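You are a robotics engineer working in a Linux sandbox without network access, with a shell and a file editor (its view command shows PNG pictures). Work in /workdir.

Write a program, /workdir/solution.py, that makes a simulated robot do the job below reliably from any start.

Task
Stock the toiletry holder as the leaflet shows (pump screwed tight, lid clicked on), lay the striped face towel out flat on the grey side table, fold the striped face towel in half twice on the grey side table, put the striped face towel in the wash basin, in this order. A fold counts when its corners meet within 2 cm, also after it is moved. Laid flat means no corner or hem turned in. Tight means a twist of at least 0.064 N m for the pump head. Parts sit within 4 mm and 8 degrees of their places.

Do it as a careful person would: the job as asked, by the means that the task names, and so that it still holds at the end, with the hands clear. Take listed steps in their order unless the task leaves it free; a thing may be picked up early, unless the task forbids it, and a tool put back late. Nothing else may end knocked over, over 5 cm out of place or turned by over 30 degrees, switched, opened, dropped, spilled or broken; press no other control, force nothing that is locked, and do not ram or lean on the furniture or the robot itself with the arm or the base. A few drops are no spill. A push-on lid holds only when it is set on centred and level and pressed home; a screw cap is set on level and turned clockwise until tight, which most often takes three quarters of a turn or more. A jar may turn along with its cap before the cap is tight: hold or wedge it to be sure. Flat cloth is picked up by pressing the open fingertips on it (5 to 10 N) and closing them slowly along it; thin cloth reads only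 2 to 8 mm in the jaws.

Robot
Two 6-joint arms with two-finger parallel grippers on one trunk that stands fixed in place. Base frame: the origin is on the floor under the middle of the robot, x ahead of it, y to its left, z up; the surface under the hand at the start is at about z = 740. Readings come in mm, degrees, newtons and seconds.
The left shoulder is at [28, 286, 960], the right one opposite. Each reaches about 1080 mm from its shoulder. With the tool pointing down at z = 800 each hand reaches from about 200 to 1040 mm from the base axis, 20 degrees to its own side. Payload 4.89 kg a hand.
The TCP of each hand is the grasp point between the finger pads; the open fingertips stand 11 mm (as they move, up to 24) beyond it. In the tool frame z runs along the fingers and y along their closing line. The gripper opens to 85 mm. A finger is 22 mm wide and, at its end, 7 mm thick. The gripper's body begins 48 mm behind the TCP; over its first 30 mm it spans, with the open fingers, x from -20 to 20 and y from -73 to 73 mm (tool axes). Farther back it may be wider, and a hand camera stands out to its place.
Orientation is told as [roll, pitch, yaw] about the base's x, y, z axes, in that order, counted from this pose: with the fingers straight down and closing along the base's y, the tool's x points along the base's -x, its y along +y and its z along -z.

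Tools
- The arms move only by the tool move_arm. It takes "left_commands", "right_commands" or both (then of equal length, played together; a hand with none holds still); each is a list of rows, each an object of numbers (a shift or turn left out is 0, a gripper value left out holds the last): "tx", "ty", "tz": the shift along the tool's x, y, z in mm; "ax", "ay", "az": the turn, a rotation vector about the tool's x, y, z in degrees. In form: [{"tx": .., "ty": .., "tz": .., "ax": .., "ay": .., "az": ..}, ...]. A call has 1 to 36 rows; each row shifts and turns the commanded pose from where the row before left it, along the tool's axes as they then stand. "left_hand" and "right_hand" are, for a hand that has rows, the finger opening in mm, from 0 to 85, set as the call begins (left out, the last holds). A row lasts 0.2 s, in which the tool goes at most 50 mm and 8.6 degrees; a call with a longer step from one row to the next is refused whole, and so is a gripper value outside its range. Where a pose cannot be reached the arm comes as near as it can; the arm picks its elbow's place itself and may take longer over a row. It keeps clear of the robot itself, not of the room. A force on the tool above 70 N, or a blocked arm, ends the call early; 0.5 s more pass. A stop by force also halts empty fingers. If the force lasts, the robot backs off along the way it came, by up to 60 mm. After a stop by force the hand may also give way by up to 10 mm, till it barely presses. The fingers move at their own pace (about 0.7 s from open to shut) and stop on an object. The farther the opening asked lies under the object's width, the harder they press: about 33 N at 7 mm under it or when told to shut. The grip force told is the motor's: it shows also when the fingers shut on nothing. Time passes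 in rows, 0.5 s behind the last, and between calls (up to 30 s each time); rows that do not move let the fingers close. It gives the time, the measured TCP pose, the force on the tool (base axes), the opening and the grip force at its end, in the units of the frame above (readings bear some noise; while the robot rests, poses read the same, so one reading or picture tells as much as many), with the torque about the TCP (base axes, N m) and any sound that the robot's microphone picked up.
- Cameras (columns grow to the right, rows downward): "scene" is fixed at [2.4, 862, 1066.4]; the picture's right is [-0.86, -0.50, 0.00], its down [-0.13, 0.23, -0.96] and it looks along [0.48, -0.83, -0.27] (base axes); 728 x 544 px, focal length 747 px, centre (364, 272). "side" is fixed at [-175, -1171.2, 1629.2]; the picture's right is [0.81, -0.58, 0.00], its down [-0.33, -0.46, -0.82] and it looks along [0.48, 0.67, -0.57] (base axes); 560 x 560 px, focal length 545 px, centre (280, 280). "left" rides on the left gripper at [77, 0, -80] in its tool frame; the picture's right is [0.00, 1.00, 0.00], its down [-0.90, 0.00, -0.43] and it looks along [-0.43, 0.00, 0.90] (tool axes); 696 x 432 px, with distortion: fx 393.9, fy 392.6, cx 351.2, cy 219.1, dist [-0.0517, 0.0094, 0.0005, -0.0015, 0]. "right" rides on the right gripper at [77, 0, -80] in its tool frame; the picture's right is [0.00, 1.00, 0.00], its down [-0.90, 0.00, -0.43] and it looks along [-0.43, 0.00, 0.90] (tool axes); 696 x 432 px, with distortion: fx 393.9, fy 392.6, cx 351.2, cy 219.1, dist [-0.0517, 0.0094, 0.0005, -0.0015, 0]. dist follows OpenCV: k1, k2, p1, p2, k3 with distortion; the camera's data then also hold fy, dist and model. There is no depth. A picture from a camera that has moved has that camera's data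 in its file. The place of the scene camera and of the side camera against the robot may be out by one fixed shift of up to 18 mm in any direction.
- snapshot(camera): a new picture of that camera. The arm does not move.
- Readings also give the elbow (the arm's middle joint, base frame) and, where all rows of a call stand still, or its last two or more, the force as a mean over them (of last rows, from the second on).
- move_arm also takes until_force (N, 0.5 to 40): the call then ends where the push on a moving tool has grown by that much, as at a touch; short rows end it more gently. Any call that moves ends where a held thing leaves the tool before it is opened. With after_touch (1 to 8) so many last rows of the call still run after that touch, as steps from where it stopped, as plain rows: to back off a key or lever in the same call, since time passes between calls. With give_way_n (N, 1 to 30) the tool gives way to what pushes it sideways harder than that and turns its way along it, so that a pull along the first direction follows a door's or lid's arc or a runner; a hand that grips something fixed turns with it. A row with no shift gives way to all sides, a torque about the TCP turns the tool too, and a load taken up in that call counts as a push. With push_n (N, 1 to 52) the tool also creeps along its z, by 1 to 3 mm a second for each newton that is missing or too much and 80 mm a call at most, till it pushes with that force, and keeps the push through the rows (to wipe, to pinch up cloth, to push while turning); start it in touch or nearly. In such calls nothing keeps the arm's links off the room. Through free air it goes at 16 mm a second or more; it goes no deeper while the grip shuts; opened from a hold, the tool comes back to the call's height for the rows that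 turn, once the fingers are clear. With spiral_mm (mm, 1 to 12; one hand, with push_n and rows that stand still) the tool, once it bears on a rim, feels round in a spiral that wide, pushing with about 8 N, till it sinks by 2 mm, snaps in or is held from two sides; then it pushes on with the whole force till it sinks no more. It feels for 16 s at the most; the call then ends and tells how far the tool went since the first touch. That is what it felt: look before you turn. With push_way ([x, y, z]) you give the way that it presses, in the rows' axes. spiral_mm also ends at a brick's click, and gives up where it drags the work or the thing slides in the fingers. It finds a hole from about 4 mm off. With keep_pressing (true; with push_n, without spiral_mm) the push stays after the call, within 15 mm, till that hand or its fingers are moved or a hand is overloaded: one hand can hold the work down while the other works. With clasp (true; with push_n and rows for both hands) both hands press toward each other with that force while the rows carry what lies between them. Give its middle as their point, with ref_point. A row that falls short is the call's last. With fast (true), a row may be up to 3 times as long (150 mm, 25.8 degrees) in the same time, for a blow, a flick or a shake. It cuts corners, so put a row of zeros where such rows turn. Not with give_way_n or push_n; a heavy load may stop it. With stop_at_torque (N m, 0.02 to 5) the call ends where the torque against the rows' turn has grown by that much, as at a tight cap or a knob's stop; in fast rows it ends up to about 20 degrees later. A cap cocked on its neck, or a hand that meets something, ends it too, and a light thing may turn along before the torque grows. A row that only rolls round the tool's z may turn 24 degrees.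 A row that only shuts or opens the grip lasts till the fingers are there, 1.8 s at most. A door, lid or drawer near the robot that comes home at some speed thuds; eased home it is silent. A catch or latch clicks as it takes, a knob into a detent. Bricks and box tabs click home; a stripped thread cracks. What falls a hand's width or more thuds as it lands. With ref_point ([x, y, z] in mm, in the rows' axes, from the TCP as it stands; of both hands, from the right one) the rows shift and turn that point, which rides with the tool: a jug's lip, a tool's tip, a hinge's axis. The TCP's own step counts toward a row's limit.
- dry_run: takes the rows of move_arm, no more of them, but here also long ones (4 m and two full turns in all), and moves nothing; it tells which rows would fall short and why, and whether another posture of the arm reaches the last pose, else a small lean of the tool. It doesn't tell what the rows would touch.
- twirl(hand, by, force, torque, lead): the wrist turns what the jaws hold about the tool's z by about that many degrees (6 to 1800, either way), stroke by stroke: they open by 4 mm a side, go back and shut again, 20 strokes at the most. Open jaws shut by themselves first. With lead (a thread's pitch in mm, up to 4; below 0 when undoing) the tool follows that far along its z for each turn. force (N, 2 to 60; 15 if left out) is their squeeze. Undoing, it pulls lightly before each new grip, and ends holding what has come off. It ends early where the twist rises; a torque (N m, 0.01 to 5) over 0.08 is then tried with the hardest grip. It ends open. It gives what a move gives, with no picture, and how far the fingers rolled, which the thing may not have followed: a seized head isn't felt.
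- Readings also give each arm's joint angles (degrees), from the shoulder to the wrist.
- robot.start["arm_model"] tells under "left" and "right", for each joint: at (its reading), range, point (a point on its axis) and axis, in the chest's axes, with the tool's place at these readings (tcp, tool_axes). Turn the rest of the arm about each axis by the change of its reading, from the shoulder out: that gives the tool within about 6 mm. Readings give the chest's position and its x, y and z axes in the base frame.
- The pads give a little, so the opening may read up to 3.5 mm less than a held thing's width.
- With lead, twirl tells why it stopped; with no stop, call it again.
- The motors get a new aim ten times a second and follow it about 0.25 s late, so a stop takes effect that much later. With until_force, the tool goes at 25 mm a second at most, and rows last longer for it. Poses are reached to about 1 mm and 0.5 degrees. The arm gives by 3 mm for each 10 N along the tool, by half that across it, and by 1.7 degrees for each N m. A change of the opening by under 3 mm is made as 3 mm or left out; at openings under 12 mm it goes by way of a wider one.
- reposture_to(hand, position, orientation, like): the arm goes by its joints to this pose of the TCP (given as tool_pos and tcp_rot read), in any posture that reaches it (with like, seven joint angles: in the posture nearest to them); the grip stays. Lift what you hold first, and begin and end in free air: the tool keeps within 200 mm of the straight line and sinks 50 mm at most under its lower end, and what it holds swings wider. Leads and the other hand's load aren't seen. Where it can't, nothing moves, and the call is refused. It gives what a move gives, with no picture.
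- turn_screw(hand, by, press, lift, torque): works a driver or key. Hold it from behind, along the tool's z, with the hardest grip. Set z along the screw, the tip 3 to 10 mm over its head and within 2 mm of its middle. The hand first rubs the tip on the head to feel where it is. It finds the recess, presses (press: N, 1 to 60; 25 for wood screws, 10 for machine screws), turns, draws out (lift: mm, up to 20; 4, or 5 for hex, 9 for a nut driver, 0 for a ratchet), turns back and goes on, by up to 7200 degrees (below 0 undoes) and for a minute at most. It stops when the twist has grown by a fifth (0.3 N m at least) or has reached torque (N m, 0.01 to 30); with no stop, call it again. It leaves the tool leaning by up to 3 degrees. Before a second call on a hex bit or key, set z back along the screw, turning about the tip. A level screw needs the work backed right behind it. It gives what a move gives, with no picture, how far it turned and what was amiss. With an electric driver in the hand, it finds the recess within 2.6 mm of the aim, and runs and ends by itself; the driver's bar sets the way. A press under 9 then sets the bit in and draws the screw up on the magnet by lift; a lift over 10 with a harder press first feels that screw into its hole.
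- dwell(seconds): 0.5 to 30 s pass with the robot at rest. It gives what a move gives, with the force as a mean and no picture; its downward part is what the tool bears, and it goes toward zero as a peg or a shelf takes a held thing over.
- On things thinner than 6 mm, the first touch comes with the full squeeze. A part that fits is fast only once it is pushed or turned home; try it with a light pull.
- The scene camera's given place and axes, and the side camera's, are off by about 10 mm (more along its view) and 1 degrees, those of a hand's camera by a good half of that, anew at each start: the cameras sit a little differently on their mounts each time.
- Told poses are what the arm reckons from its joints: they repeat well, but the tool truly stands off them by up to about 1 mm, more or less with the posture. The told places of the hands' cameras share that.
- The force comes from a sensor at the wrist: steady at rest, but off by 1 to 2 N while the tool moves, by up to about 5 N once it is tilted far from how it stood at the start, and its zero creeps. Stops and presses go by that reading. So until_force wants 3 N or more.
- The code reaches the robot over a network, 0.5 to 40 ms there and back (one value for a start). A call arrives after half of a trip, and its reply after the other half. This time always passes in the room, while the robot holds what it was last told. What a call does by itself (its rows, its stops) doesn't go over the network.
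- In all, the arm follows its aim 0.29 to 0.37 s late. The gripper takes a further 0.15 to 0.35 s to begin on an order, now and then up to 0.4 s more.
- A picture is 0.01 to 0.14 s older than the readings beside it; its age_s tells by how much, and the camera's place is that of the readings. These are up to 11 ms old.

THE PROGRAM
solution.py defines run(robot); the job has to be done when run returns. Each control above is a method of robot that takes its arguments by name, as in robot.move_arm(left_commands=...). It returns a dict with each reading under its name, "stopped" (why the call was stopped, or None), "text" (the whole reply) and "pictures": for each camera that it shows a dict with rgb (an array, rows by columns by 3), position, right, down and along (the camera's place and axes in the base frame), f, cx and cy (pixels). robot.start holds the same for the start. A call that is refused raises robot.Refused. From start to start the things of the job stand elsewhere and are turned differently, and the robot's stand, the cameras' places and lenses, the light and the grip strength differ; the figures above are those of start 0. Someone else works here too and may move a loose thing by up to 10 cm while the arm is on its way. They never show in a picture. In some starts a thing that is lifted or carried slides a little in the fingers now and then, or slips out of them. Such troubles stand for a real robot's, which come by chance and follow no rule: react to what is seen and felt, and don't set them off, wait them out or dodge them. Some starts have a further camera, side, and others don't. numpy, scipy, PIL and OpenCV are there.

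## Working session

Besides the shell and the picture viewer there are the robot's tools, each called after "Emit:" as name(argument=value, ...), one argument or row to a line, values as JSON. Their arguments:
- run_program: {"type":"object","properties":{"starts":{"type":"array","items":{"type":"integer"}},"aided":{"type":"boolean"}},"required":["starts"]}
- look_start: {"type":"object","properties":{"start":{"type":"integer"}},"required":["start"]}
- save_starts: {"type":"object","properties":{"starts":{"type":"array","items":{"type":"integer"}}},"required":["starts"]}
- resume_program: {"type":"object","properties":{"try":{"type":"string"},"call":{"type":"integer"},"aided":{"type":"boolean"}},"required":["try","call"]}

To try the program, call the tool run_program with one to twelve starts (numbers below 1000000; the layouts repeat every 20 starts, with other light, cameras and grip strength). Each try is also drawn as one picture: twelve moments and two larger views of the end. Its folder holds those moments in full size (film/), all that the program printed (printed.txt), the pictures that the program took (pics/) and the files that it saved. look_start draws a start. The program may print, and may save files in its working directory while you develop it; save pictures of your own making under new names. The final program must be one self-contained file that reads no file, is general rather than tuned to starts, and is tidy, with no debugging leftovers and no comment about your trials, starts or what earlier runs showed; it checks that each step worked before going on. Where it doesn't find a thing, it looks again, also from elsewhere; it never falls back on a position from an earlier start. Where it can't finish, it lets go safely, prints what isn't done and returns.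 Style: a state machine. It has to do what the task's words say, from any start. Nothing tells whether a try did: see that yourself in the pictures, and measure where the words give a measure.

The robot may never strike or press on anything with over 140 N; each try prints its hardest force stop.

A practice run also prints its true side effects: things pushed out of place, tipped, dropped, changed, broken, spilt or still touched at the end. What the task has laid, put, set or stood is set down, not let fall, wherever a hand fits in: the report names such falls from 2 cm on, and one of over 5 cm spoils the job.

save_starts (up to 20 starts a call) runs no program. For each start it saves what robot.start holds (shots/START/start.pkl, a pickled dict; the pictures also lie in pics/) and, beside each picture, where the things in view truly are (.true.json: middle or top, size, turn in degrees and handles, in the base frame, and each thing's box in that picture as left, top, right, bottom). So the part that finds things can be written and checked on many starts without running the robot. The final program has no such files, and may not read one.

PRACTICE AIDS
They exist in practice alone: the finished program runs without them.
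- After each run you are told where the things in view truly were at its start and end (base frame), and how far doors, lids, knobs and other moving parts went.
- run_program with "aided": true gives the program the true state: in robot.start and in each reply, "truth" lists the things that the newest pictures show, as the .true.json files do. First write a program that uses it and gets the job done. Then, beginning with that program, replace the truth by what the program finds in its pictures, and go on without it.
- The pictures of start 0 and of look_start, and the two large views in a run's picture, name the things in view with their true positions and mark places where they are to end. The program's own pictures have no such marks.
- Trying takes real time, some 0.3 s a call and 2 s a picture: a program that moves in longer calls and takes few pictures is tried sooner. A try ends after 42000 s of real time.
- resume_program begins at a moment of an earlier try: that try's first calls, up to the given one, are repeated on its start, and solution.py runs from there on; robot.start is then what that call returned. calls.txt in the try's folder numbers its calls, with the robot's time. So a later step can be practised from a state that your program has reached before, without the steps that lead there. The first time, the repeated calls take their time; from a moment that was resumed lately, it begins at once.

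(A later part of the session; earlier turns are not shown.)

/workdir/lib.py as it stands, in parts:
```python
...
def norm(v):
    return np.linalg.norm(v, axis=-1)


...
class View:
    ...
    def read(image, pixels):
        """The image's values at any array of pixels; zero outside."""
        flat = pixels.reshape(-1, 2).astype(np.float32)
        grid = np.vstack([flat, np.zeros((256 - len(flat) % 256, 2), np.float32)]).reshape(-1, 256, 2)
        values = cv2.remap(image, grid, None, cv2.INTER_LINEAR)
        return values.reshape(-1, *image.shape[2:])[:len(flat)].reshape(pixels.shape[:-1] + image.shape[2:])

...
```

Emit:
run_program(
  starts=[92,93,94,95,96,97,98,99,100,101,102,103],
)

```text
start 92: the program ran to its end; ended at 630 s after 419 calls; force stops 0; side effects: none; picture: runs/035_start92/film.png
truly, at the start (base frame, mm): toiletry holder middle [571.0, 325.0, 763.0], turned -91.0 degrees; body wash bottle middle [489.0, 439.0, 787.0], turned 81.0 degrees; soap dish middle [450.0, 247.0, 755.0], turned -91.0 degrees; guest soap middle [357.0, 408.0, 757.0], turned -91.0 degrees; sipping beaker middle [348.0, 243.0, 781.0], turned -91.0 degrees; pump head middle [442.0, 298.0, 764.0], turned -162.0 degrees; spout lid middle [351.0, 327.0, 761.0], turned -91.0 degrees; striped face towel middle [504.0, -15.0, 764.0], its own corners [[574.0, 92.0, 743.0], [497.0, -60.0, 742.0], [531.0, -130.0, 743.0], [420.0, 105.0, 746.0]], 27% lying open; grey side table top [610.0, -20.0, 740.0], turned -90.0 degrees; basin top [523.0, -365.0, 744.0], turned -92.0 degrees; pump stand middle [451.0, 333.0, 771.0], turned -91.0 degrees; toiletry board middle [471.0, 326.0, 743.0], turned -91.0 degrees; bed bath leaflet middle [791.0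, -10.0, 873.0], turned -95.0 degrees; green school t-shirt middle [778.0, 344.0, 772.0], its own corners (two of the hem, then the upper outer ends) [[699.0, 340.0, 741.0], [771.0, 348.0, 741.0], [827.0, 246.0, 741.0], [723.0, 421.0, 741.0]], the middle of its top edge [862.0, 321.0, 745.0], 20% lying open; wash basin middle [523.0, -365.0, 765.0], turned -92.0 degrees
truly, at the end (base frame, mm): toiletry holder middle [571.0, 325.0, 763.0], turned -91.0 degrees; body wash bottle middle [573.0, 405.0, 796.0], turned -4.0 degrees; soap dish middle [571.0, 330.0, 764.0], turned 89.0 degrees; guest soap middle [571.0, 329.0, 778.0], turned 89.0 degrees; sipping beaker middle [570.0, 250.0, 790.0], turned -145.0 degrees; pump head middle [573.0, 401.0, 826.0], turned 9.0 degrees; spout lid middle [570.0, 250.0, 832.0], turned -105.0 degrees; striped face towel middle [504.0, -370.0, 757.0], its own corners [[413.0, -436.0, 751.0], [409.0, -434.0, 756.0], [413.0, -438.0, 761.0], [426.0, -431.0, 747.0]], 26% lying open; grey side table top [610.0, -20.0, 740.0], turned -90.0 degrees; basin top [521.0, -366.0, 744.0], turned -90.0 degrees; wash basin middle [521.0, -366.0, 765.0], turned -90.0 degrees; pump stand middle [451.0, 333.0, 771.0], turned -91.0 degrees; toiletry board middle [471.0, 326.0, 743.0], turned -91.0 degrees
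truly, parts that move: art kit box right front ear turns from 90 (shut) to 0 (open) degrees: -0 at the start, -0 to -0 on the way, -0 at the end
put_aside: the hand was stopped: stopped in row 8 (left hand): the held thing left the tool; the commanded pose is now the measured one
take: the fingers did not close on the dish as planned
take: the hand was stopped: stopped in row 5 (left hand): the held thing left the tool; the commanded pose is now the measured one
bring: the hand was stopped: stopped in row 8 (left hand): the held thing left the tool; the commanded pose is now the measured one
take: the hand was stopped: stopped in row 5 (left hand): the held thing left the tool; the commanded pose is now the measured one
The job is done.

start 93: the program ran to its end; ended at 575 s after 368 calls; force stops 0; side effects: none; picture: runs/035_start93/film.png
truly, at the start (base frame, mm): toiletry holder middle [560.0, 325.0, 763.0], turned -90.0 degrees; body wash bottle middle [471.0, 473.0, 785.0], turned 151.0 degrees; soap dish middle [440.0, 245.0, 755.0], turned -90.0 degrees; guest soap middle [349.0, 443.0, 757.0], turned 76.0 degrees; sipping beaker middle [329.0, 221.0, 781.0], turned 31.0 degrees; pump head middle [409.0, 298.0, 758.0], turned -103.0 degrees; spout lid middle [340.0, 324.0, 761.0], turned -90.0 degrees; striped face towel middle [473.0, -53.0, 764.0], its own corners [[536.0, 54.0, 743.0], [471.0, -98.0, 742.0], [516.0, -160.0, 743.0], [382.0, 72.0, 746.0]], 28% lying open; grey side table top [610.0, -20.0, 740.0], turned -90.0 degrees; basin top [516.0, -360.0, 744.0], turned -100.0 degrees; pump stand middle [440.0, 331.0, 771.0], turned -90.0 degrees; toiletry board middle [460.0, 325.0, 743.0], turned -90.0 degrees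; bed bath leaflet middle [813.0, -27.0, 873.0], turned -87.0 degrees; wash basin middle [516.0, -360.0, 765.0], turned -100.0 degrees; green school t-shirt middle [778.0, 344.0, 772.0], its own corners (two of the hem, then the upper outer ends) [[699.0, 340.0, 741.0], [771.0, 348.0, 741.0], [827.0, 246.0, 741.0], [723.0, 421.0, 741.0]], the middle of its top edge [862.0, 321.0, 745.0], 20% lying open
truly, at the end (base frame, mm): toiletry holder middle [560.0, 326.0, 763.0], turned -90.0 degrees; body wash bottle middle [560.0, 406.0, 796.0], turned 88.0 degrees; soap dish middle [561.0, 332.0, 764.0], turned -90.0 degrees; guest soap middle [561.0, 332.0, 778.0], turned 91.0 degrees; sipping beaker middle [560.0, 252.0, 790.0], turned -4.0 degrees; pump head middle [559.0, 410.0, 826.0], turned -167.0 degrees; spout lid middle [560.0, 252.0, 832.0], turned -87.0 degrees; striped face towel middle [526.0, -363.0, 757.0], its own corners [[611.0, -290.0, 757.0], [608.0, -281.0, 757.0], [604.0, -277.0, 766.0], [611.0, -299.0, 751.0]], 26% lying open; grey side table top [610.0, -20.0, 740.0], turned -90.0 degrees; basin top [510.0, -360.0, 744.0], turned -90.0 degrees; wash basin middle [510.0, -360.0, 765.0], turned -90.0 degrees; pump stand middle [440.0, 331.0, 771.0], turned -90.0 degrees; toiletry board middle [460.0, 325.0, 743.0], turned -90.0 degrees
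take: the lid is not where it was
The job is done.

start 94: the program ran to its end; ended at 536 s after 330 calls; force stops 0; side effects: none; picture: runs/035_start94/film.png
truly, at the start (base frame, mm): toiletry holder middle [683.0, 307.0, 762.0], turned 74.0 degrees; body wash bottle middle [575.0, 476.0, 787.0], turned 5.0 degrees; soap dish middle [523.0, 303.0, 755.0], turned 11.0 degrees; guest soap middle [458.0, 478.0, 757.0], turned -93.0 degrees; sipping beaker middle [417.0, 265.0, 781.0], turned -90.0 degrees; pump head middle [564.0, 443.0, 767.0], turned 73.0 degrees; spout lid middle [416.0, 384.0, 761.0], turned 121.0 degrees; striped face towel middle [595.0, 9.0, 765.0], its own corners [[658.0, 120.0, 743.0], [591.0, -39.0, 742.0], [633.0, -103.0, 743.0], [502.0, 137.0, 746.0]], 28% lying open; grey side table top [710.0, 30.0, 740.0], turned -90.0 degrees; basin top [571.0, -324.0, 744.0], turned -93.0 degrees; pump stand middle [540.0, 381.0, 771.0], turned -90.0 degrees; toiletry board middle [560.0, 375.0, 743.0], turned -90.0 degrees; wash basin middle [571.0, -324.0, 765.0], turned -93.0 degrees; green school t-shirt middle [878.0, 394.0, 772.0], its own corners (two of the hem, then the upper outer ends) [[799.0, 390.0, 741.0], [871.0, 398.0, 741.0], [927.0, 296.0, 741.0], [823.0, 471.0, 741.0]], the middle of its top edge [962.0, 371.0, 745.0], 20% lying open; spiral notebook middle [895.0, 700.0, 783.0], turned -180.0 degrees; bed bath leaflet middle [919.0, 28.0, 873.0], turned -89.0 degrees
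truly, at the end (base frame, mm): toiletry holder middle [688.0, 306.0, 762.0], turned 70.0 degrees; body wash bottle middle [661.0, 230.0, 793.0], turned -21.0 degrees; soap dish middle [686.0, 301.0, 762.0], turned -110.0 degrees; guest soap middle [685.0, 301.0, 776.0], turned -110.0 degrees; sipping beaker middle [712.0, 376.0, 789.0], turned -134.0 degrees; pump head middle [659.0, 233.0, 823.0], turned -155.0 degrees; spout lid middle [712.0, 375.0, 831.0], turned 120.0 degrees; striped face towel middle [549.0, -324.0, 756.0], its own corners [[461.0, -401.0, 755.0], [461.0, -396.0, 761.0], [466.0, -398.0, 766.0], [460.0, -401.0, 749.0]], 26% lying open; grey side table top [710.0, 30.0, 740.0], turned -90.0 degrees; basin top [569.0, -324.0, 744.0], turned -90.0 degrees; wash basin middle [569.0, -324.0, 765.0], turned -90.0 degrees; pump stand middle [540.0, 381.0, 771.0], turned -90.0 degrees; toiletry board middle [560.0, 375.0, 743.0], turned -90.0 degrees
truly, parts that move: art kit box left side turns from 90 (shut) to 0 (open) degrees: 0 at the start, 0 to 0 on the way, 0 at the end; art kit box left front ear turns from 90 (shut) to 0 (open) degrees: -0 at the start, -0 to -0 on the way, -0 at the end
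The job is done.

start 95: the program ran to its end; ended at 645 s after 416 calls; force stops 0; side effects: none; picture: runs/035_start95/film.png
truly, at the start (base frame, mm): toiletry holder middle [601.0, 291.0, 763.0], turned -79.0 degrees; body wash bottle middle [487.0, 361.0, 787.0], turned -120.0 degrees; soap dish middle [440.0, 195.0, 755.0], turned -90.0 degrees; guest soap middle [307.0, 362.0, 757.0], turned -137.0 degrees; sipping beaker middle [338.0, 190.0, 781.0], turned -90.0 degrees; pump head middle [464.0, 296.0, 764.0], turned 125.0 degrees; spout lid middle [325.0, 271.0, 761.0], turned 46.0 degrees; striped face towel middle [474.0, -57.0, 764.0], its own corners [[549.0, 40.0, 743.0], [476.0, -102.0, 742.0], [510.0, -164.0, 747.0], [411.0, 80.0, 746.0]], 27% lying open; grey side table top [610.0, -70.0, 740.0], turned -90.0 degrees; basin top [528.0, -429.0, 744.0], turned -94.0 degrees; green school t-shirt middle [778.0, 294.0, 772.0], its own corners (two of the hem, then the upper outer ends) [[699.0, 290.0, 741.0], [771.0, 298.0, 741.0], [827.0, 196.0, 741.0], [723.0, 371.0, 741.0]], the middle of its top edge [862.0, 271.0, 745.0], 20% lying open; bed bath leaflet middle [810.0, -76.0, 873.0], turned -84.0 degrees; spiral notebook middle [795.0, 600.0, 783.0], turned -180.0 degrees; pump stand middle [440.0, 281.0, 771.0], turned -90.0 degrees; toiletry board middle [460.0, 275.0, 743.0], turned -90.0 degrees; wash basin middle [528.0, -429.0, 765.0], turned -94.0 degrees
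truly, at the end (base frame, mm): toiletry holder middle [601.0, 292.0, 763.0], turned -79.0 degrees; body wash bottle middle [586.0, 370.0, 796.0], turned -171.0 degrees; soap dish middle [600.0, 297.0, 764.0], turned 101.0 degrees; guest soap middle [601.0, 297.0, 778.0], turned -79.0 degrees; sipping beaker middle [615.0, 219.0, 790.0], turned -139.0 degrees; pump head middle [584.0, 374.0, 826.0], turned -158.0 degrees; spout lid middle [615.0, 219.0, 832.0], turned 41.0 degrees; striped face towel middle [507.0, -431.0, 756.0], its own corners [[416.0, -507.0, 754.0], [414.0, -493.0, 759.0], [418.0, -505.0, 762.0], [424.0, -509.0, 747.0]], 27% lying open; grey side table top [610.0, -70.0, 740.0], turned -90.0 degrees; basin top [523.0, -429.0, 744.0], turned -90.0 degrees; wash basin middle [523.0, -429.0, 765.0], turned -90.0 degrees; pump stand middle [440.0, 281.0, 771.0], turned -90.0 degrees; toiletry board middle [460.0, 275.0, 743.0], turned -90.0 degrees
survey: not found: holder
The job is done.

start 96: the program ran to its end; ended at 540 s after 351 calls; force stops 0; side effects: none; picture: runs/035_start96/film.png
truly, at the start (base frame, mm): toiletry holder middle [590.0, 376.0, 763.0], turned -108.0 degrees; body wash bottle middle [420.0, 485.0, 787.0], turned 127.0 degrees; soap dish middle [440.0, 295.0, 755.0], turned -90.0 degrees; guest soap middle [308.0, 462.0, 757.0], turned -118.0 degrees; sipping beaker middle [313.0, 243.0, 779.0], turned -72.0 degrees; pump head middle [428.0, 357.0, 763.0], turned -32.0 degrees; spout lid middle [340.0, 374.0, 761.0], turned -90.0 degrees; striped face towel middle [483.0, 27.0, 764.0], its own corners [[543.0, 140.0, 743.0], [479.0, -20.0, 742.0], [521.0, -87.0, 743.0], [397.0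, 157.0, 746.0]], 29% lying open; grey side table top [610.0, 30.0, 740.0], turned -90.0 degrees; basin top [587.0, -338.0, 744.0], turned -91.0 degrees; bed bath leaflet middle [741.0, 19.0, 873.0], turned -89.0 degrees; green school t-shirt middle [778.0, 394.0, 772.0], its own corners (two of the hem, then the upper outer ends) [[699.0, 390.0, 741.0], [771.0, 398.0, 741.0], [827.0, 296.0, 741.0], [723.0, 471.0, 741.0]], the middle of its top edge [862.0, 371.0, 745.0], 20% lying open; wash basin middle [587.0, -338.0, 765.0], turned -91.0 degrees; pump stand middle [440.0, 381.0, 771.0], turned -90.0 degrees; spiral notebook middle [795.0, 700.0, 783.0], turned -180.0 degrees; toiletry board middle [460.0, 375.0, 743.0], turned -90.0 degrees
truly, at the end (base frame, mm): toiletry holder middle [591.0, 377.0, 763.0], turned -108.0 degrees; body wash bottle middle [616.0, 453.0, 796.0], turned 70.0 degrees; soap dish middle [594.0, 382.0, 764.0], turned -108.0 degrees; guest soap middle [594.0, 382.0, 778.0], turned -108.0 degrees; sipping beaker middle [569.0, 306.0, 790.0], turned -104.0 degrees; pump head middle [620.0, 451.0, 826.0], turned 71.0 degrees; spout lid middle [569.0, 306.0, 832.0], turned -104.0 degrees; striped face towel middle [566.0, -334.0, 757.0], its own corners [[479.0, -409.0, 755.0], [479.0, -406.0, 760.0], [480.0, -408.0, 766.0], [480.0, -408.0, 749.0]], 27% lying open; grey side table top [610.0, 30.0, 740.0], turned -90.0 degrees; basin top [585.0, -338.0, 744.0], turned -90.0 degrees; wash basin middle [585.0, -338.0, 765.0], turned -90.0 degrees; pump stand middle [440.0, 381.0, 771.0], turned -90.0 degrees; toiletry board middle [460.0, 375.0, 743.0], turned -90.0 degrees; bed bath leaflet middle [741.0, 19.0, 873.0], turned -89.0 degrees
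truly, parts that move: art kit box left front ear turns from 90 (shut) to 0 (open) degrees: -0 at the start, -0 to -0 on the way, -0 at the end
take: the fingers met something on the way to the pump
The job is done.

start 97: the program ran to its end; ended at 566 s after 349 calls; force stops 0; side effects: none; picture: runs/035_start97/film.png
truly, at the start (base frame, mm): toiletry holder middle [660.0, 325.0, 763.0], turned -90.0 degrees; body wash bottle middle [529.0, 428.0, 787.0], turned -156.0 degrees; soap dish middle [531.0, 262.0, 755.0], turned 92.0 degrees; guest soap middle [424.0, 410.0, 757.0], turned 147.0 degrees; sipping beaker middle [403.0, 223.0, 781.0], turned 80.0 degrees; pump head middle [534.0, 331.0, 785.0], turned -90.0 degrees; spout lid middle [422.0, 323.0, 761.0], turned -107.0 degrees; striped face towel middle [615.0, -49.0, 765.0], its own corners [[678.0, 63.0, 743.0], [612.0, -96.0, 742.0], [653.0, -161.0, 743.0], [522.0, 79.0, 746.0]], 28% lying open; grey side table top [710.0, -20.0, 740.0], turned -90.0 degrees; basin top [601.0, -377.0, 744.0], turned -94.0 degrees; pump stand middle [540.0, 331.0, 771.0], turned -90.0 degrees; wash basin middle [601.0, -377.0, 765.0], turned -94.0 degrees; toiletry board middle [560.0, 325.0, 743.0], turned -90.0 degrees; bed bath leaflet middle [850.0, -9.0, 873.0], turned -88.0 degrees
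truly, at the end (base frame, mm): toiletry holder middle [660.0, 325.0, 763.0], turned -90.0 degrees; body wash bottle middle [660.0, 405.0, 796.0], turned 178.0 degrees; soap dish middle [660.0, 330.0, 764.0], turned 90.0 degrees; guest soap middle [660.0, 330.0, 778.0], turned 90.0 degrees; sipping beaker middle [661.0, 251.0, 790.0], turned 36.0 degrees; pump head middle [656.0, 405.0, 826.0], turned -92.0 degrees; spout lid middle [661.0, 251.0, 832.0], turned -122.0 degrees; striped face towel middle [587.0, -380.0, 756.0], its own corners [[495.0, -449.0, 753.0], [491.0, -450.0, 758.0], [496.0, -455.0, 764.0], [501.0, -445.0, 747.0]], 26% lying open; grey side table top [710.0, -20.0, 740.0], turned -90.0 degrees; basin top [596.0, -378.0, 744.0], turned -90.0 degrees; wash basin middle [596.0, -378.0, 765.0], turned -90.0 degrees; pump stand middle [540.0, 331.0, 771.0], turned -90.0 degrees; toiletry board middle [560.0, 325.0, 743.0], turned -90.0 degrees
truly, parts that move: art kit box right front ear turns from 90 (shut) to 0 (open) degrees: -0 at the start, -0 to -0 on the way, -0 at the end
take: the dish is not where it was
The job is done.

start 98: the program ran to its end; ended at 1893 s after 1183 calls; force stops 0; side effects: none; picture: runs/035_start98/film.png
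truly, at the start (base frame, mm): toiletry holder middle [522.0, 301.0, 763.0], turned 93.0 degrees; body wash bottle middle [375.0, 364.0, 787.0], turned 100.0 degrees; soap dish middle [390.0, 195.0, 755.0], turned -90.0 degrees; guest soap middle [242.0, 393.0, 755.0], turned 176.0 degrees; sipping beaker middle [257.0, 175.0, 781.0], turned -40.0 degrees; pump head middle [437.0, 276.0, 758.0], turned -35.0 degrees; spout lid middle [262.0, 273.0, 761.0], turned 89.0 degrees; striped face towel middle [471.0, -70.0, 765.0], its own corners [[541.0, 36.0, 743.0], [467.0, -121.0, 742.0], [503.0, -185.0, 743.0], [387.0, 59.0, 746.0]], 28% lying open; grey side table top [560.0, -70.0, 740.0], turned -90.0 degrees; basin top [426.0, -418.0, 744.0], turned -98.0 degrees; green school t-shirt middle [728.0, 294.0, 772.0], its own corners (two of the hem, then the upper outer ends) [[649.0, 290.0, 741.0], [721.0, 298.0, 741.0], [777.0, 196.0, 741.0], [673.0, 371.0, 741.0]], the middle of its top edge [812.0, 271.0, 745.0], 20% lying open; bed bath leaflet middle [749.0, -47.0, 873.0], turned -86.0 degrees; wash basin middle [426.0, -418.0, 765.0], turned -98.0 degrees; pump stand middle [390.0, 281.0, 771.0], turned -90.0 degrees; toiletry board middle [410.0, 275.0, 743.0], turned -90.0 degrees; spiral notebook middle [745.0, 600.0, 783.0], turned -180.0 degrees
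truly, at the end (base frame, mm): toiletry holder middle [523.0, 303.0, 763.0], turned 93.0 degrees; body wash bottle middle [527.0, 223.0, 796.0], turned 91.0 degrees; soap dish middle [523.0, 297.0, 764.0], turned -87.0 degrees; guest soap middle [524.0, 297.0, 778.0], turned -86.0 degrees; sipping beaker middle [519.0, 377.0, 790.0], turned -52.0 degrees; pump head middle [527.0, 227.0, 826.0], turned -178.0 degrees; spout lid middle [519.0, 377.0, 832.0], turned 98.0 degrees; striped face towel middle [428.0, -389.0, 757.0], its own corners [[535.0, -334.0, 747.0], [530.0, -334.0, 755.0], [520.0, -330.0, 761.0], [516.0, -339.0, 747.0]], 26% lying open; grey side table top [560.0, -70.0, 740.0], turned -90.0 degrees; basin top [420.0, -418.0, 744.0], turned -90.0 degrees; wash basin middle [420.0, -418.0, 765.0], turned -90.0 degrees; pump stand middle [391.0, 282.0, 771.0], turned -90.0 degrees; toiletry board middle [411.0, 276.0, 743.0], turned -90.0 degrees
spread: the fingers did not catch the cloth
fold_long: a hand was stopped: out of reach
spread: the fingers did not catch the cloth
The job is done.

start 99: the program ran to its end; ended at 591 s after 379 calls; force stops 0; side effects: none; picture: runs/035_start99/film.png
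truly, at the start (base frame, mm): toiletry holder middle [649.0, 343.0, 762.0], turned -102.0 degrees; body wash bottle middle [472.0, 477.0, 787.0], turned -179.0 degrees; soap dish middle [490.0, 295.0, 755.0], turned -90.0 degrees; guest soap middle [354.0, 478.0, 757.0], turned 36.0 degrees; sipping beaker middle [388.0, 290.0, 781.0], turned -90.0 degrees; pump head middle [519.0, 426.0, 759.0], turned -65.0 degrees; spout lid middle [347.0, 369.0, 761.0], turned -113.0 degrees; striped face towel middle [567.0, 33.0, 765.0], its own corners [[646.0, 128.0, 743.0], [561.0, -15.0, 742.0], [598.0, -85.0, 743.0], [484.0, 165.0, 746.0]], 28% lying open; grey side table top [660.0, 30.0, 740.0], turned -90.0 degrees; basin top [533.0, -311.0, 744.0], turned -101.0 degrees; pump stand middle [490.0, 381.0, 771.0], turned -90.0 degrees; toiletry board middle [510.0, 375.0, 743.0], turned -90.0 degrees; green school t-shirt middle [828.0, 394.0, 772.0], its own corners (two of the hem, then the upper outer ends) [[749.0, 390.0, 741.0], [821.0, 398.0, 741.0], [877.0, 296.0, 741.0], [773.0, 471.0, 741.0]], the middle of its top edge [912.0, 371.0, 745.0], 20% lying open; spiral notebook middle [845.0, 700.0, 783.0], turned -180.0 degrees; wash basin middle [533.0, -311.0, 765.0], turned -101.0 degrees; bed bath leaflet middle [856.0, 21.0, 873.0], turned -94.0 degrees
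truly, at the end (base frame, mm): toiletry holder middle [649.0, 343.0, 762.0], turned -102.0 degrees; body wash bottle middle [667.0, 421.0, 795.0], turned 166.0 degrees; soap dish middle [650.0, 348.0, 763.0], turned -102.0 degrees; guest soap middle [652.0, 347.0, 777.0], turned 78.0 degrees; sipping beaker middle [636.0, 271.0, 789.0], turned -140.0 degrees; pump head middle [667.0, 425.0, 825.0], turned -164.0 degrees; spout lid middle [637.0, 271.0, 830.0], turned 148.0 degrees; striped face towel middle [541.0, -308.0, 756.0], its own corners [[632.0, -240.0, 753.0], [631.0, -236.0, 758.0], [629.0, -232.0, 763.0], [629.0, -240.0, 747.0]], 26% lying open; grey side table top [660.0, 30.0, 740.0], turned -90.0 degrees; basin top [524.0, -310.0, 744.0], turned -90.0 degrees; wash basin middle [524.0, -310.0, 765.0], turned -90.0 degrees; pump stand middle [490.0, 381.0, 771.0], turned -90.0 degrees; toiletry board middle [510.0, 375.0, 743.0], turned -90.0 degrees
truly, parts that move: art kit box left front ear turns from 90 (shut) to 0 (open) degrees: -0 at the start, -0 to -0 on the way, -0 at the end; art kit box left side turns from 90 (shut) to 0 (open) degrees: 0 at the start, 0 to 0 on the way, 0 at the end
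The job is done.

start 100: the program ran to its end; ended at 677 s after 422 calls; force stops 0; side effects: none; picture: runs/035_start100/film.png
truly, at the start (base frame, mm): toiletry holder middle [591.0, 197.0, 763.0], turned 98.0 degrees; body wash bottle middle [424.0, 360.0, 786.0], turned 135.0 degrees; soap dish middle [434.0, 147.0, 755.0], turned -93.0 degrees; guest soap middle [347.0, 311.0, 757.0], turned -93.0 degrees; sipping beaker middle [315.0, 124.0, 781.0], turned 3.0 degrees; pump head middle [396.0, 232.0, 764.0], turned 104.0 degrees; spout lid middle [338.0, 231.0, 761.0], turned -93.0 degrees; striped face towel middle [502.0, -110.0, 763.0], its own corners [[585.0, -27.0, 743.0], [505.0, -152.0, 742.0], [535.0, -220.0, 743.0], [437.0, 30.0, 746.0]], 28% lying open; grey side table top [610.0, -120.0, 740.0], turned -90.0 degrees; basin top [445.0, -445.0, 744.0], turned -93.0 degrees; pump stand middle [438.0, 232.0, 771.0], turned -93.0 degrees; toiletry board middle [458.0, 225.0, 743.0], turned -93.0 degrees; wash basin middle [445.0, -445.0, 765.0], turned -93.0 degrees; green school t-shirt middle [778.0, 244.0, 772.0], its own corners (two of the hem, then the upper outer ends) [[699.0, 240.0, 741.0], [771.0, 248.0, 741.0], [827.0, 146.0, 741.0], [723.0, 321.0, 741.0]], the middle of its top edge [862.0, 221.0, 745.0], 20% lying open; bed bath leaflet middle [828.0, -127.0, 873.0], turned -94.0 degrees
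truly, at the end (base frame, mm): toiletry holder middle [591.0, 200.0, 763.0], turned 99.0 degrees; body wash bottle middle [603.0, 120.0, 796.0], turned 98.0 degrees; soap dish middle [591.0, 195.0, 764.0], turned -81.0 degrees; guest soap middle [591.0, 195.0, 778.0], turned -81.0 degrees; sipping beaker middle [580.0, 272.0, 790.0], turned -25.0 degrees; pump head middle [605.0, 124.0, 826.0], turned 157.0 degrees; spout lid middle [580.0, 272.0, 832.0], turned -87.0 degrees; striped face towel middle [458.0, -442.0, 756.0], its own corners [[550.0, -370.0, 754.0], [544.0, -364.0, 759.0], [542.0, -363.0, 765.0], [541.0, -371.0, 748.0]], 26% lying open; grey side table top [610.0, -120.0, 740.0], turned -90.0 degrees; basin top [442.0, -445.0, 744.0], turned -90.0 degrees; wash basin middle [442.0, -445.0, 765.0], turned -90.0 degrees; pump stand middle [438.0, 233.0, 771.0], turned -93.0 degrees
truly, parts that move: art kit box left side turns from 90 (shut) to 0 (open) degrees: 0 at the start, 0 to 0 on the way, 0 at the end; art kit box left front ear turns from 90 (shut) to 0 (open) degrees: -0 at the start, -0 to -0 on the way, -0 at the end; art kit box left back ear turns from 90 (shut) to 0 (open) degrees: 0 at the start, 0 to 0 on the way, 0 at the end; art kit box left lid wing turns from 90 (shut) to 0 (open) degrees: 0 at the start, 0 to 0 on the way, 0 at the end
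The job is done.

start 101: the program ran to its end; ended at 1006 s after 633 calls; force stops 0; side effects: none; picture: runs/035_start101/film.png
truly, at the start (base frame, mm): toiletry holder middle [510.0, 225.0, 763.0], turned -90.0 degrees; body wash bottle middle [370.0, 323.0, 787.0], turned 42.0 degrees; soap dish middle [390.0, 145.0, 755.0], turned -90.0 degrees; guest soap middle [287.0, 339.0, 757.0], turned -54.0 degrees; sipping beaker middle [260.0, 106.0, 781.0], turned 82.0 degrees; pump head middle [415.0, 254.0, 764.0], turned 8.0 degrees; spout lid middle [290.0, 224.0, 761.0], turned -90.0 degrees; striped face towel middle [466.0, -134.0, 765.0], its own corners [[530.0, -21.0, 743.0], [462.0, -180.0, 742.0], [507.0, -246.0, 743.0], [373.0, -8.0, 746.0]], 28% lying open; grey side table top [560.0, -120.0, 740.0], turned -90.0 degrees; basin top [471.0, -450.0, 744.0], turned -84.0 degrees; green school t-shirt middle [728.0, 244.0, 772.0], its own corners (two of the hem, then the upper outer ends) [[649.0, 240.0, 741.0], [721.0, 248.0, 741.0], [777.0, 146.0, 741.0], [673.0, 321.0, 741.0]], the middle of its top edge [812.0, 221.0, 745.0], 20% lying open; bed bath leaflet middle [784.0, -131.0, 873.0], turned -87.0 degrees; wash basin middle [471.0, -450.0, 765.0], turned -84.0 degrees; spiral notebook middle [745.0, 550.0, 783.0], turned -180.0 degrees; toiletry board middle [410.0, 225.0, 743.0], turned -90.0 degrees; pump stand middle [390.0, 231.0, 771.0], turned -90.0 degrees
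truly, at the end (base frame, mm): toiletry holder middle [511.0, 225.0, 763.0], turned -90.0 degrees; body wash bottle middle [511.0, 305.0, 796.0], turned 87.0 degrees; soap dish middle [511.0, 229.0, 764.0], turned -90.0 degrees; guest soap middle [512.0, 230.0, 778.0], turned 90.0 degrees; sipping beaker middle [511.0, 151.0, 790.0], turned 86.0 degrees; pump head middle [507.0, 305.0, 826.0], turned -96.0 degrees; spout lid middle [511.0, 151.0, 832.0], turned -95.0 degrees; striped face towel middle [480.0, -426.0, 757.0], its own corners [[583.0, -381.0, 752.0], [582.0, -371.0, 751.0], [578.0, -364.0, 759.0], [581.0, -377.0, 747.0]], 26% lying open; grey side table top [560.0, -120.0, 740.0], turned -90.0 degrees; basin top [478.0, -450.0, 744.0], turned -90.0 degrees; wash basin middle [478.0, -450.0, 765.0], turned -90.0 degrees; pump stand middle [391.0, 231.0, 771.0], turned -91.0 degrees
truly, parts that move: art kit box left front ear turns from 90 (shut) to 0 (open) degrees: -0 at the start, -0 to -0 on the way, -0 at the end; art kit box left side turns from 90 (shut) to 0 (open) degrees: 0 at the start, 0 to 0 on the way, 0 at the end; art kit box left back ear turns from 90 (shut) to 0 (open) degrees: 0 at the start, 0 to 0 on the way, 0 at the end; art kit box left lid wing turns from 90 (shut) to 0 (open) degrees: 0 at the start, 0 to 0 on the way, 0 at the end
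take: the dish is not where it was
The job is done.

start 102: the program ran to its end; ended at 610 s after 382 calls; force stops 0; side effects: none; picture: runs/035_start102/film.png
truly, at the start (base frame, mm): toiletry holder middle [570.0, 323.0, 763.0], turned -95.0 degrees; body wash bottle middle [471.0, 436.0, 787.0], turned -109.0 degrees; soap dish middle [444.0, 253.0, 755.0], turned -95.0 degrees; guest soap middle [299.0, 435.0, 755.0], turned -22.0 degrees; sipping beaker middle [320.0, 240.0, 781.0], turned -166.0 degrees; pump head middle [437.0, 318.0, 765.0], turned -29.0 degrees; spout lid middle [316.0, 326.0, 761.0], turned -112.0 degrees; striped face towel middle [499.0, -30.0, 765.0], its own corners [[581.0, 46.0, 743.0], [495.0, -81.0, 742.0], [531.0, -145.0, 743.0], [419.0, 98.0, 746.0]], 28% lying open; grey side table top [610.0, -20.0, 740.0], turned -90.0 degrees; basin top [490.0, -395.0, 744.0], turned -90.0 degrees; bed bath leaflet middle [775.0, -18.0, 873.0], turned -85.0 degrees; pump stand middle [451.0, 339.0, 771.0], turned -95.0 degrees; toiletry board middle [470.0, 331.0, 743.0], turned -95.0 degrees; green school t-shirt middle [778.0, 344.0, 772.0], its own corners (two of the hem, then the upper outer ends) [[699.0, 340.0, 741.0], [771.0, 348.0, 741.0], [827.0, 246.0, 741.0], [723.0, 421.0, 741.0]], the middle of its top edge [862.0, 321.0, 745.0], 20% lying open; wash basin middle [490.0, -395.0, 765.0], turned -90.0 degrees
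truly, at the end (base frame, mm): toiletry holder middle [573.0, 324.0, 763.0], turned -94.0 degrees; body wash bottle middle [579.0, 404.0, 796.0], turned 174.0 degrees; soap dish middle [573.0, 329.0, 764.0], turned -94.0 degrees; guest soap middle [574.0, 329.0, 778.0], turned 86.0 degrees; sipping beaker middle [568.0, 249.0, 790.0], turned 145.0 degrees; pump head middle [575.0, 404.0, 826.0], turned -96.0 degrees; spout lid middle [568.0, 249.0, 832.0], turned -127.0 degrees; striped face towel middle [472.0, -400.0, 757.0], its own corners [[387.0, -472.0, 753.0], [383.0, -470.0, 758.0], [385.0, -471.0, 766.0], [385.0, -472.0, 747.0]], 26% lying open; grey side table top [610.0, -20.0, 740.0], turned -90.0 degrees; basin top [490.0, -394.0, 744.0], turned -90.0 degrees; wash basin middle [490.0, -394.0, 765.0], turned -90.0 degrees; pump stand middle [451.0, 339.0, 771.0], turned -95.0 degrees; toiletry board middle [471.0, 331.0, 743.0], turned -95.0 degrees
truly, parts that move: art kit box inner wall turns from 90 (shut) to 0 (open) degrees: -0 at the start, -0 to -0 on the way, -0 at the end; art kit box front wall turns from 90 (shut) to 0 (open) degrees: -0 at the start, -0 to -0 on the way, -0 at the end
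The job is done.

start 103: the program ran to its end; ended at 544 s after 351 calls; force stops 0; side effects: none; picture: runs/035_start103/film.png
truly, at the start (base frame, mm): toiletry holder middle [656.0, 205.0, 761.0], turned -93.0 degrees; body wash bottle middle [496.0, 388.0, 787.0], turned -75.0 degrees; soap dish middle [512.0, 211.0, 755.0], turned 76.0 degrees; guest soap middle [357.0, 162.0, 757.0], turned -19.0 degrees; sipping beaker middle [623.0, 374.0, 781.0], turned -122.0 degrees; pump head middle [520.0, 305.0, 758.0], turned -162.0 degrees; spout lid middle [354.0, 286.0, 761.0], turned 141.0 degrees; striped face towel middle [568.0, -63.0, 765.0], its own corners [[642.0, 39.0, 743.0], [569.0, -107.0, 742.0], [618.0, -165.0, 746.0], [507.0, 82.0, 746.0]], 28% lying open; grey side table top [660.0, -70.0, 740.0], turned -90.0 degrees; basin top [511.0, -422.0, 744.0], turned -89.0 degrees; green school t-shirt middle [828.0, 294.0, 772.0], its own corners (two of the hem, then the upper outer ends) [[749.0, 290.0, 741.0], [821.0, 298.0, 741.0], [877.0, 196.0, 741.0], [773.0, 371.0, 741.0]], the middle of its top edge [912.0, 271.0, 745.0], 20% lying open; pump stand middle [488.0, 289.0, 771.0], turned -91.0 degrees; toiletry board middle [508.0, 282.0, 743.0], turned -91.0 degrees; bed bath leaflet middle [861.0, -43.0, 873.0], turned -93.0 degrees; wash basin middle [511.0, -422.0, 765.0], turned -89.0 degrees; spiral notebook middle [845.0, 600.0, 783.0], turned -180.0 degrees
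truly, at the end (base frame, mm): toiletry holder middle [650.0, 203.0, 762.0], turned -92.0 degrees; body wash bottle middle [655.0, 283.0, 794.0], turned -93.0 degrees; soap dish middle [651.0, 208.0, 762.0], turned 88.0 degrees; guest soap middle [651.0, 207.0, 776.0], turned 88.0 degrees; sipping beaker middle [650.0, 129.0, 788.0], turned 163.0 degrees; pump head middle [658.0, 286.0, 824.0], turned 163.0 degrees; spout lid middle [653.0, 129.0, 829.0], turned 132.0 degrees; striped face towel middle [502.0, -434.0, 756.0], its own corners [[407.0, -496.0, 754.0], [404.0, -495.0, 759.0], [406.0, -497.0, 766.0], [409.0, -500.0, 748.0]], 26% lying open; grey side table top [660.0, -70.0, 740.0], turned -90.0 degrees; basin top [510.0, -422.0, 744.0], turned -90.0 degrees; wash basin middle [510.0, -422.0, 765.0], turned -90.0 degrees; pump stand middle [488.0, 289.0, 771.0], turned -91.0 degrees; toiletry board middle [508.0, 282.0, 743.0], turned -91.0 degrees
spread: the fingers did not catch the cloth
The job is done.
```

```bash
cd /workdir; cat > spread.py <<'E'
import sys,re,ast,numpy as np
# paste-free: reads the corners from a text block on stdin
for m in re.finditer(r'(\d+): (\[\[.*\]\])',sys.stdin.read()):
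    c=np.array(ast.literal_eval(m.group(2)))
    d=c[:,None]-c
    print(m.group(1),'xy',np.linalg.norm(d[...,:2],axis=-1).max().round(1),'3d',np.linalg.norm(d,axis=-1).max().round(1))
E
python spread.py <<'E'
92: [[413.0, -436.0, 751.0], [409.0, -434.0, 756.0], [413.0, -438.0, 761.0], [426.0, -431.0, 747.0]]
93: [[611.0, -290.0, 757.0], [608.0, -281.0, 757.0], [604.0, -277.0, 766.0], [611.0, -299.0, 751.0]]
94: [[461.0, -401.0, 755.0], [461.0, -396.0, 761.0], [466.0, -398.0, 766.0], [460.0, -401.0, 749.0]]
95: [[416.0, -507.0, 754.0], [414.0, -493.0, 759.0], [418.0, -505.0, 762.0], [424.0, -509.0, 747.0]]
96: [[479.0, -409.0, 755.0], [479.0, -406.0, 760.0], [480.0, -408.0, 766.0], [480.0, -408.0, 749.0]]
97: [[495.0, -449.0, 753.0], [491.0, -450.0, 758.0], [496.0, -455.0, 764.0], [501.0, -445.0, 747.0]]
98: [[535.0, -334.0, 747.0], [530.0, -334.0, 755.0], [520.0, -330.0, 761.0], [516.0, -339.0, 747.0]]
99: [[632.0, -240.0, 753.0], [631.0, -236.0, 758.0], [629.0, -232.0, 763.0], [629.0, -240.0, 747.0]]
100: [[550.0, -370.0, 754.0], [544.0, -364.0, 759.0], [542.0, -363.0, 765.0], [541.0, -371.0, 748.0]]
101: [[583.0, -381.0, 752.0], [582.0, -371.0, 751.0], [578.0, -364.0, 759.0], [581.0, -377.0, 747.0]]
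102: [[387.0, -472.0, 753.0], [383.0, -470.0, 758.0], [385.0, -471.0, 766.0], [385.0, -472.0, 747.0]]
103: [[407.0, -496.0, 754.0], [404.0, -495.0, 759.0], [406.0, -497.0, 766.0], [409.0, -500.0, 748.0]]
E
ls runs/035_start93; cat runs/035_start93/printed.txt | tail -5; for s in 93 98 101; do echo == $s; grep -n -A400 "== map_towel" runs/035_start$s/notes.txt | cut -c1-210 | head -150 | tail -n +1 | grep -E "==|!!|towel|final|bared|pinched" | head -90; done
```

```text
92 xy 17.3 3d 20.3
93 xy 23.1 3d 27.5
94 xy 6.7 3d 18.3
95 xy 18.9 3d 22.4
96 xy 3.0 3d 17.0
97 xy 11.2 3d 20.3
98 xy 19.6 3d 20.9
99 xy 8.5 3d 17.9
100 xy 10.6 3d 18.8
101 xy 17.7 3d 19.1
102 xy 4.5 3d 19.0
103 xy 7.1 3d 18.5
calls.txt
film
film.png
log.jsonl
notes.txt
pics
printed.txt
solution.py
state_000_map_table.pkl
state_018_take.pkl
state_024_bring.pkl
state_027_seat.pkl
state_030_survey.pkl
state_039_take.pkl
state_045_put_aside.pkl
state_051_survey.pkl
state_060_take.pkl
state_066_bring.pkl
state_069_seat.pkl
state_073_survey.pkl
state_082_screw.pkl
state_107_survey.pkl
state_116_screw.pkl
state_126_survey.pkl
state_135_take.pkl
state_141_bring.pkl
state_144_seat.pkl
state_147_survey.pkl
state_156_take.pkl
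state_162_bring.pkl
state_165_seat.pkl
state_168_survey.pkl
state_177_take.pkl
state_183_bring.pkl
state_186_seat.pkl
state_189_survey.pkl
state_198_take.pkl
state_200_recover.pkl
state_202_survey.pkl
state_211_take.pkl
state_217_bring.pkl
state_220_seat.pkl
state_223_survey.pkl
state_232_press.pkl
state_238_survey.pkl
state_247_map_towel.pkl
state_264_make_room.pkl
state_274_make_room.pkl
state_280_spread.pkl
state_290_lay.pkl
state_299_spread.pkl
state_304_fold_long.pkl
state_317_fold_short.pkl
state_333_return_basin.pkl
state_344_return_basin.pkl
state_350_stow.pkl
state_366_finish.pkl
take: the lid is not where it was
The job is done.
== 93
174:== map_towel lid 247 381.9
177-== make_room lid 264 401.1
180-== make_room lid 274 419.4
182-== spread lid 280 426.0
183-  towel True 31778.5 [[379.2, 73.8], [403.5, -126.8], [509.5, -158.8], [536.0, 57.1]] 157.3 [204. 216.]
189-  pinched [(2.3, [1.5, -1.6, -0.7]), (4.4, [0.4, 0.8, 1.4])]
190-== lay lid 290 442.7
194-== spread lid 299 468.7
195-  towel True 115489.5 [[356.9, 149.6], [345.1, -264.9], [622.3, -267.0], [637.3, 147.5]] 7.4 [285. 422.]
196-== fold_long lid 304 473.3
201-  pinched [(4.0, [0.1, -0.8, 4.6]), (4.4, [-1.0, -0.7, 4.7])]
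205-== fold_short lid 317 490.8
206-  towel True 57508.0 [[370.4, 152.9], [360.3, -262.7], [502.4, -268.9], [506.9, 152.4]] 71.7 [142. 421.]
210-  pinched [(7.6, [1.2, 0.2, 4.3])]
213-== return_basin lid 333 516.1
216-== return_basin lid 344 535.8
218-== stow lid 350 542.5
219-  towel True 27458.0 [[366.7, 135.5], [357.9, -62.7], [508.3, -52.6], [506.3, 136.1]] 139.2 [148. 198.]
223-  pinched [(10.5, [2.7, -0.5, 6.2])]
224-  bared 0.0 0.0
226-== finish lid 366 573.2
227-  final True [151. 196.] 27788.0 [124.73  89.87]
== 98
181:== map_towel lid 256 404.0
184-== make_room lid 273 423.1
187-== make_room lid 283 441.7
189-== spread lid 289 448.4
190-  towel True 32068.0 [[384.7, 63.2], [394.9, -137.7], [504.0, -186.5], [541.2, 38.9]] 155.1 [199. 224.]
196-  pinched [(2.9, [1.7, -1.8, -0.8]), (2.9, [0.0, 0.1, -0.6])]
197-== lay lid 299 461.1
198-== trail lid 300 464.6
201-== spread lid 306 474.8
202-  towel False 61760.0 [[335.8, 106.7], [581.1, -223.1], [662.6, -166.2], [609.0, 163.5]] 104.3 [279. 376.]
208-  pinched [(2.9, [1.8, -1.3, -1.1]), (3.6, [0.4, 2.4, -0.2])]
209-== lay lid 323 492.2
213-== spread lid 332 513.4
214-  towel True 116362.0 [[292.8, 116.1], [298.4, -298.4], [574.8, -292.0], [572.3, 126.4]] 6.6 [284. 424.]
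215-== fold_long lid 337 517.4
220-  pinched [(4.7, [-0.8, -0.4, 4.6]), (4.4, [0.4, 0.3, 4.7])]
224-== fold_short lid 351 536.5
225-  towel True 57479.5 [[306.9, 124.6], [313.6, -291.9], [454.6, -296.7], [443.2, 125.0]] 77.6 [142. 424.]
229-  pinched [(12.0, [0.8, 0.5, 3.8])]
232-== return_basin lid 367 559.2
235-== return_basin lid 378 578.6
237-== stow lid 384 585.2
238-  towel True 26805.5 [[306.5, 108.0], [302.4, -86.5], [446.4, -77.2], [443.6, 107.7]] 136.9 [145. 198.]
245-  pinched [(9.1, [1.7, 1.4, 6.4])]
246-  bared 0.0 1.0
248-== make_room lid 398 607.2
251-== make_room lid 409 626.3
253-== spread lid 415 632.9
254-  towel True 25852.5 [[268.8, 128.0], [284.1, -58.7], [438.7, -61.8], [411.8, 139.1]] 135.6 [153. 199.]
259-  pinched [(5.2, [-0.7, -1.4, 5.8])]
260-== trail lid 424 645.4
263-== spread lid 430 660.8
264-  towel True 47230.5 [[321.4, 130.5], [401.9, -268.9], [533.4, -211.9], [458.6, 96.9]] 131.9 [179. 404.]
269-  pinched [(5.2, [1.5, -1.6, 1.3])]
270-== trail lid 440 672.9
273-== spread lid 446 687.6
274-  towel True 43591.0 [[329.9, 116.1], [363.7, -170.1], [479.7, -235.0], [461.8, 122.6]] 141.8 [160. 372.]
280-  pinched [(5.7, [1.4, -2.3, 1.5]), (3.1, [-0.5, 0.7, -0.2])]
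281-== lay lid 457 700.9
285-== spread lid 466 724.4
286-  towel True 84661.0 [[262.1, 125.9], [285.6, -282.1], [552.0, -196.2], [372.4, 185.3]] 99.3 [281. 421.]
292-  pinched [(2.9, [0.7, -2.8, 5.6]), (3.1, [-2.0, 1.8, -0.4])]
293-== lay lid 479 739.7
297-== spread lid 488 760.5
298-  towel True 108622.0 [[273.2, 105.7], [292.7, -290.3], [574.6, -292.7], [488.9, 120.5]] 38.4 [288. 416.]
304-  pinched [(3.1, [2.4, -0.1, -1.0]), (0.0, [-0.5, 1.0, -0.6])]
306-!! the fingers did not catch the cloth
307-== recover lid 502 778.8
308-== spread lid 502 778.8
309-  towel True 109187.0 [[274.6, 113.8], [294.2, -292.1], [563.9, -294.8], [499.7, 116.7]] 38.6 [285. 419.]
315-  pinched [(3.6, [2.4, -0.7, -1.0]), (3.1, [-1.1, 0.6, -0.7])]
316-== lay lid 514 794.1
321-== spread lid 524 818.9
322-  towel True 83090.0 [[273.9, 41.4], [278.4, -227.1], [604.7, -191.3], [555.4, 82.2]] 75.3 [289. 328.]
328-  pinched [(2.9, [-1.0, -2.9, -1.0]), (2.9, [-0.9, 1.0, -1.2])]
329-== lay lid 536 832.7
== 101
200:== map_towel lid 282 426.8
203-== make_room lid 299 446.2
206-== make_room lid 309 465.9
208-== spread lid 315 472.6
209-  towel True 31458.5 [[371.2, -6.3], [393.5, -218.7], [506.0, -247.4], [531.5, -18.6]] 147.7 [195. 226.]
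215-  pinched [(2.9, [0.6, -2.0, -0.3]), (3.6, [-1.1, 0.5, -0.5])]
216-== lay lid 325 490.2
219-== trail lid 327 500.7
222-== spread lid 332 510.4
223-  towel False 48290.0 [[339.6, 59.7], [612.2, -130.6], [690.6, -123.1], [618.0, 147.1]] 169.7 [284. 299.]
229-  pinched [(8.8, [-0.7, -2.0, 2.4]), (3.6, [2.1, 0.3, -1.1])]
230-== lay lid 349 528.5
233-== spread lid 357 551.7
234-  towel True 55335.5 [[268.4, 27.4], [282.8, -264.4], [529.4, -122.9], [537.1, 26.9]] 136.3 [284. 301.]
239-  pinched [(3.6, [-0.3, -1.0, -0.4])]
240-== trail lid 371 568.0
243-== spread lid 377 582.5
244-  towel True 58825.0 [[337.1, 75.4], [450.9, -305.6], [632.9, -207.1], [360.6, 84.0]] 130.0 [244. 393.]
249-  pinched [(5.5, [0.5, 0.8, -0.2])]
250-== trail lid 387 595.2
253-== spread lid 393 610.6
254-  towel True 53581.5 [[275.2, -199.5], [359.0, -345.3], [575.5, -103.1], [592.7, -35.5]] 172.3 [232. 358.]
260-  pinched [(3.6, [-0.4, -1.5, -0.5]), (3.1, [2.0, 0.7, -0.9])]
261-== lay lid 407 626.7
265-== spread lid 416 649.1
266-  towel True 48226.0 [[238.9, -10.9], [305.6, -350.9], [522.3, -273.2], [487.8, -127.5]] 143.5 [228. 356.]
271-  pinched [(3.1, [-1.0, -1.3, 1.7])]
272-== trail lid 430 665.4
275-== spread lid 436 680.0
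276-  towel True 37297.5 [[348.3, 78.2], [412.7, -300.3], [532.4, -266.5], [357.4, 77.2]] 131.1 [149. 388.]
282-  pinched [(2.9, [1.2, -2.1, -0.2]), (2.9, [-0.6, 0.0, 1.9])]
283-== lay lid 447 693.2
287-== spread lid 456 715.9
288-  towel True 63709.0 [[291.4, 78.7], [309.9, -348.3], [544.1, -229.6], [550.6, -21.2]] 97.0 [256. 431.]
293-  pinched [(3.1, [1.6, -0.6, -0.7])]
294-== trail lid 467 729.5
297-== spread lid 473 744.9
298-  towel True 46939.0 [[341.0, 84.1], [407.4, -299.5], [517.9, -270.9], [501.0, -15.1]] 139.9 [167. 375.]
304-  pinched [(1.9, [0.8, -1.5, -0.5]), (6.0, [1.1, 1.3, 2.4])]
305-== lay lid 484 757.3
306-== trail lid 485 760.5
309-== spread lid 491 772.3
310-  towel True 35654.0 [[324.6, -320.5], [410.0, -412.6], [651.5, -329.0], [680.0, -228.0]] 154.9 [169. 361.]
315-  pinched [(4.3, [-0.8, -2.0, -0.1])]
316-== trail lid 501 786.0
319-== spread lid 507 800.2
320-  towel True 59969.0 [[389.0, 69.7], [316.3, -322.2], [363.8, -361.0], [549.2, -43.0]] 139.2 [215. 426.]
326-  pinched [(6.0, [0.7, -0.6, 1.7]), (2.9, [0.2, 1.5, -0.5])]
327-== lay lid 518 814.0
331-== spread lid 527 835.7
332-  towel True 70797.0 [[286.8, 74.9], [322.7, -384.3], [529.6, -200.6], [550.7, -29.8]] 129.0 [248. 479.]
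337-  pinched [(3.6, [-1.2, -0.8, -0.7])]
338-== trail lid 538 849.8
341-== spread lid 544 864.7
342-  towel True 52332.0 [[342.2, 76.5], [456.2, -356.6], [571.2, -243.8], [431.8, 22.7]] 129.7 [205. 432.]
348-  pinched [(3.6, [1.3, -1.3, -0.7]), (2.9, [-0.7, 0.4, -1.0])]
349-== lay lid 555 878.1
```

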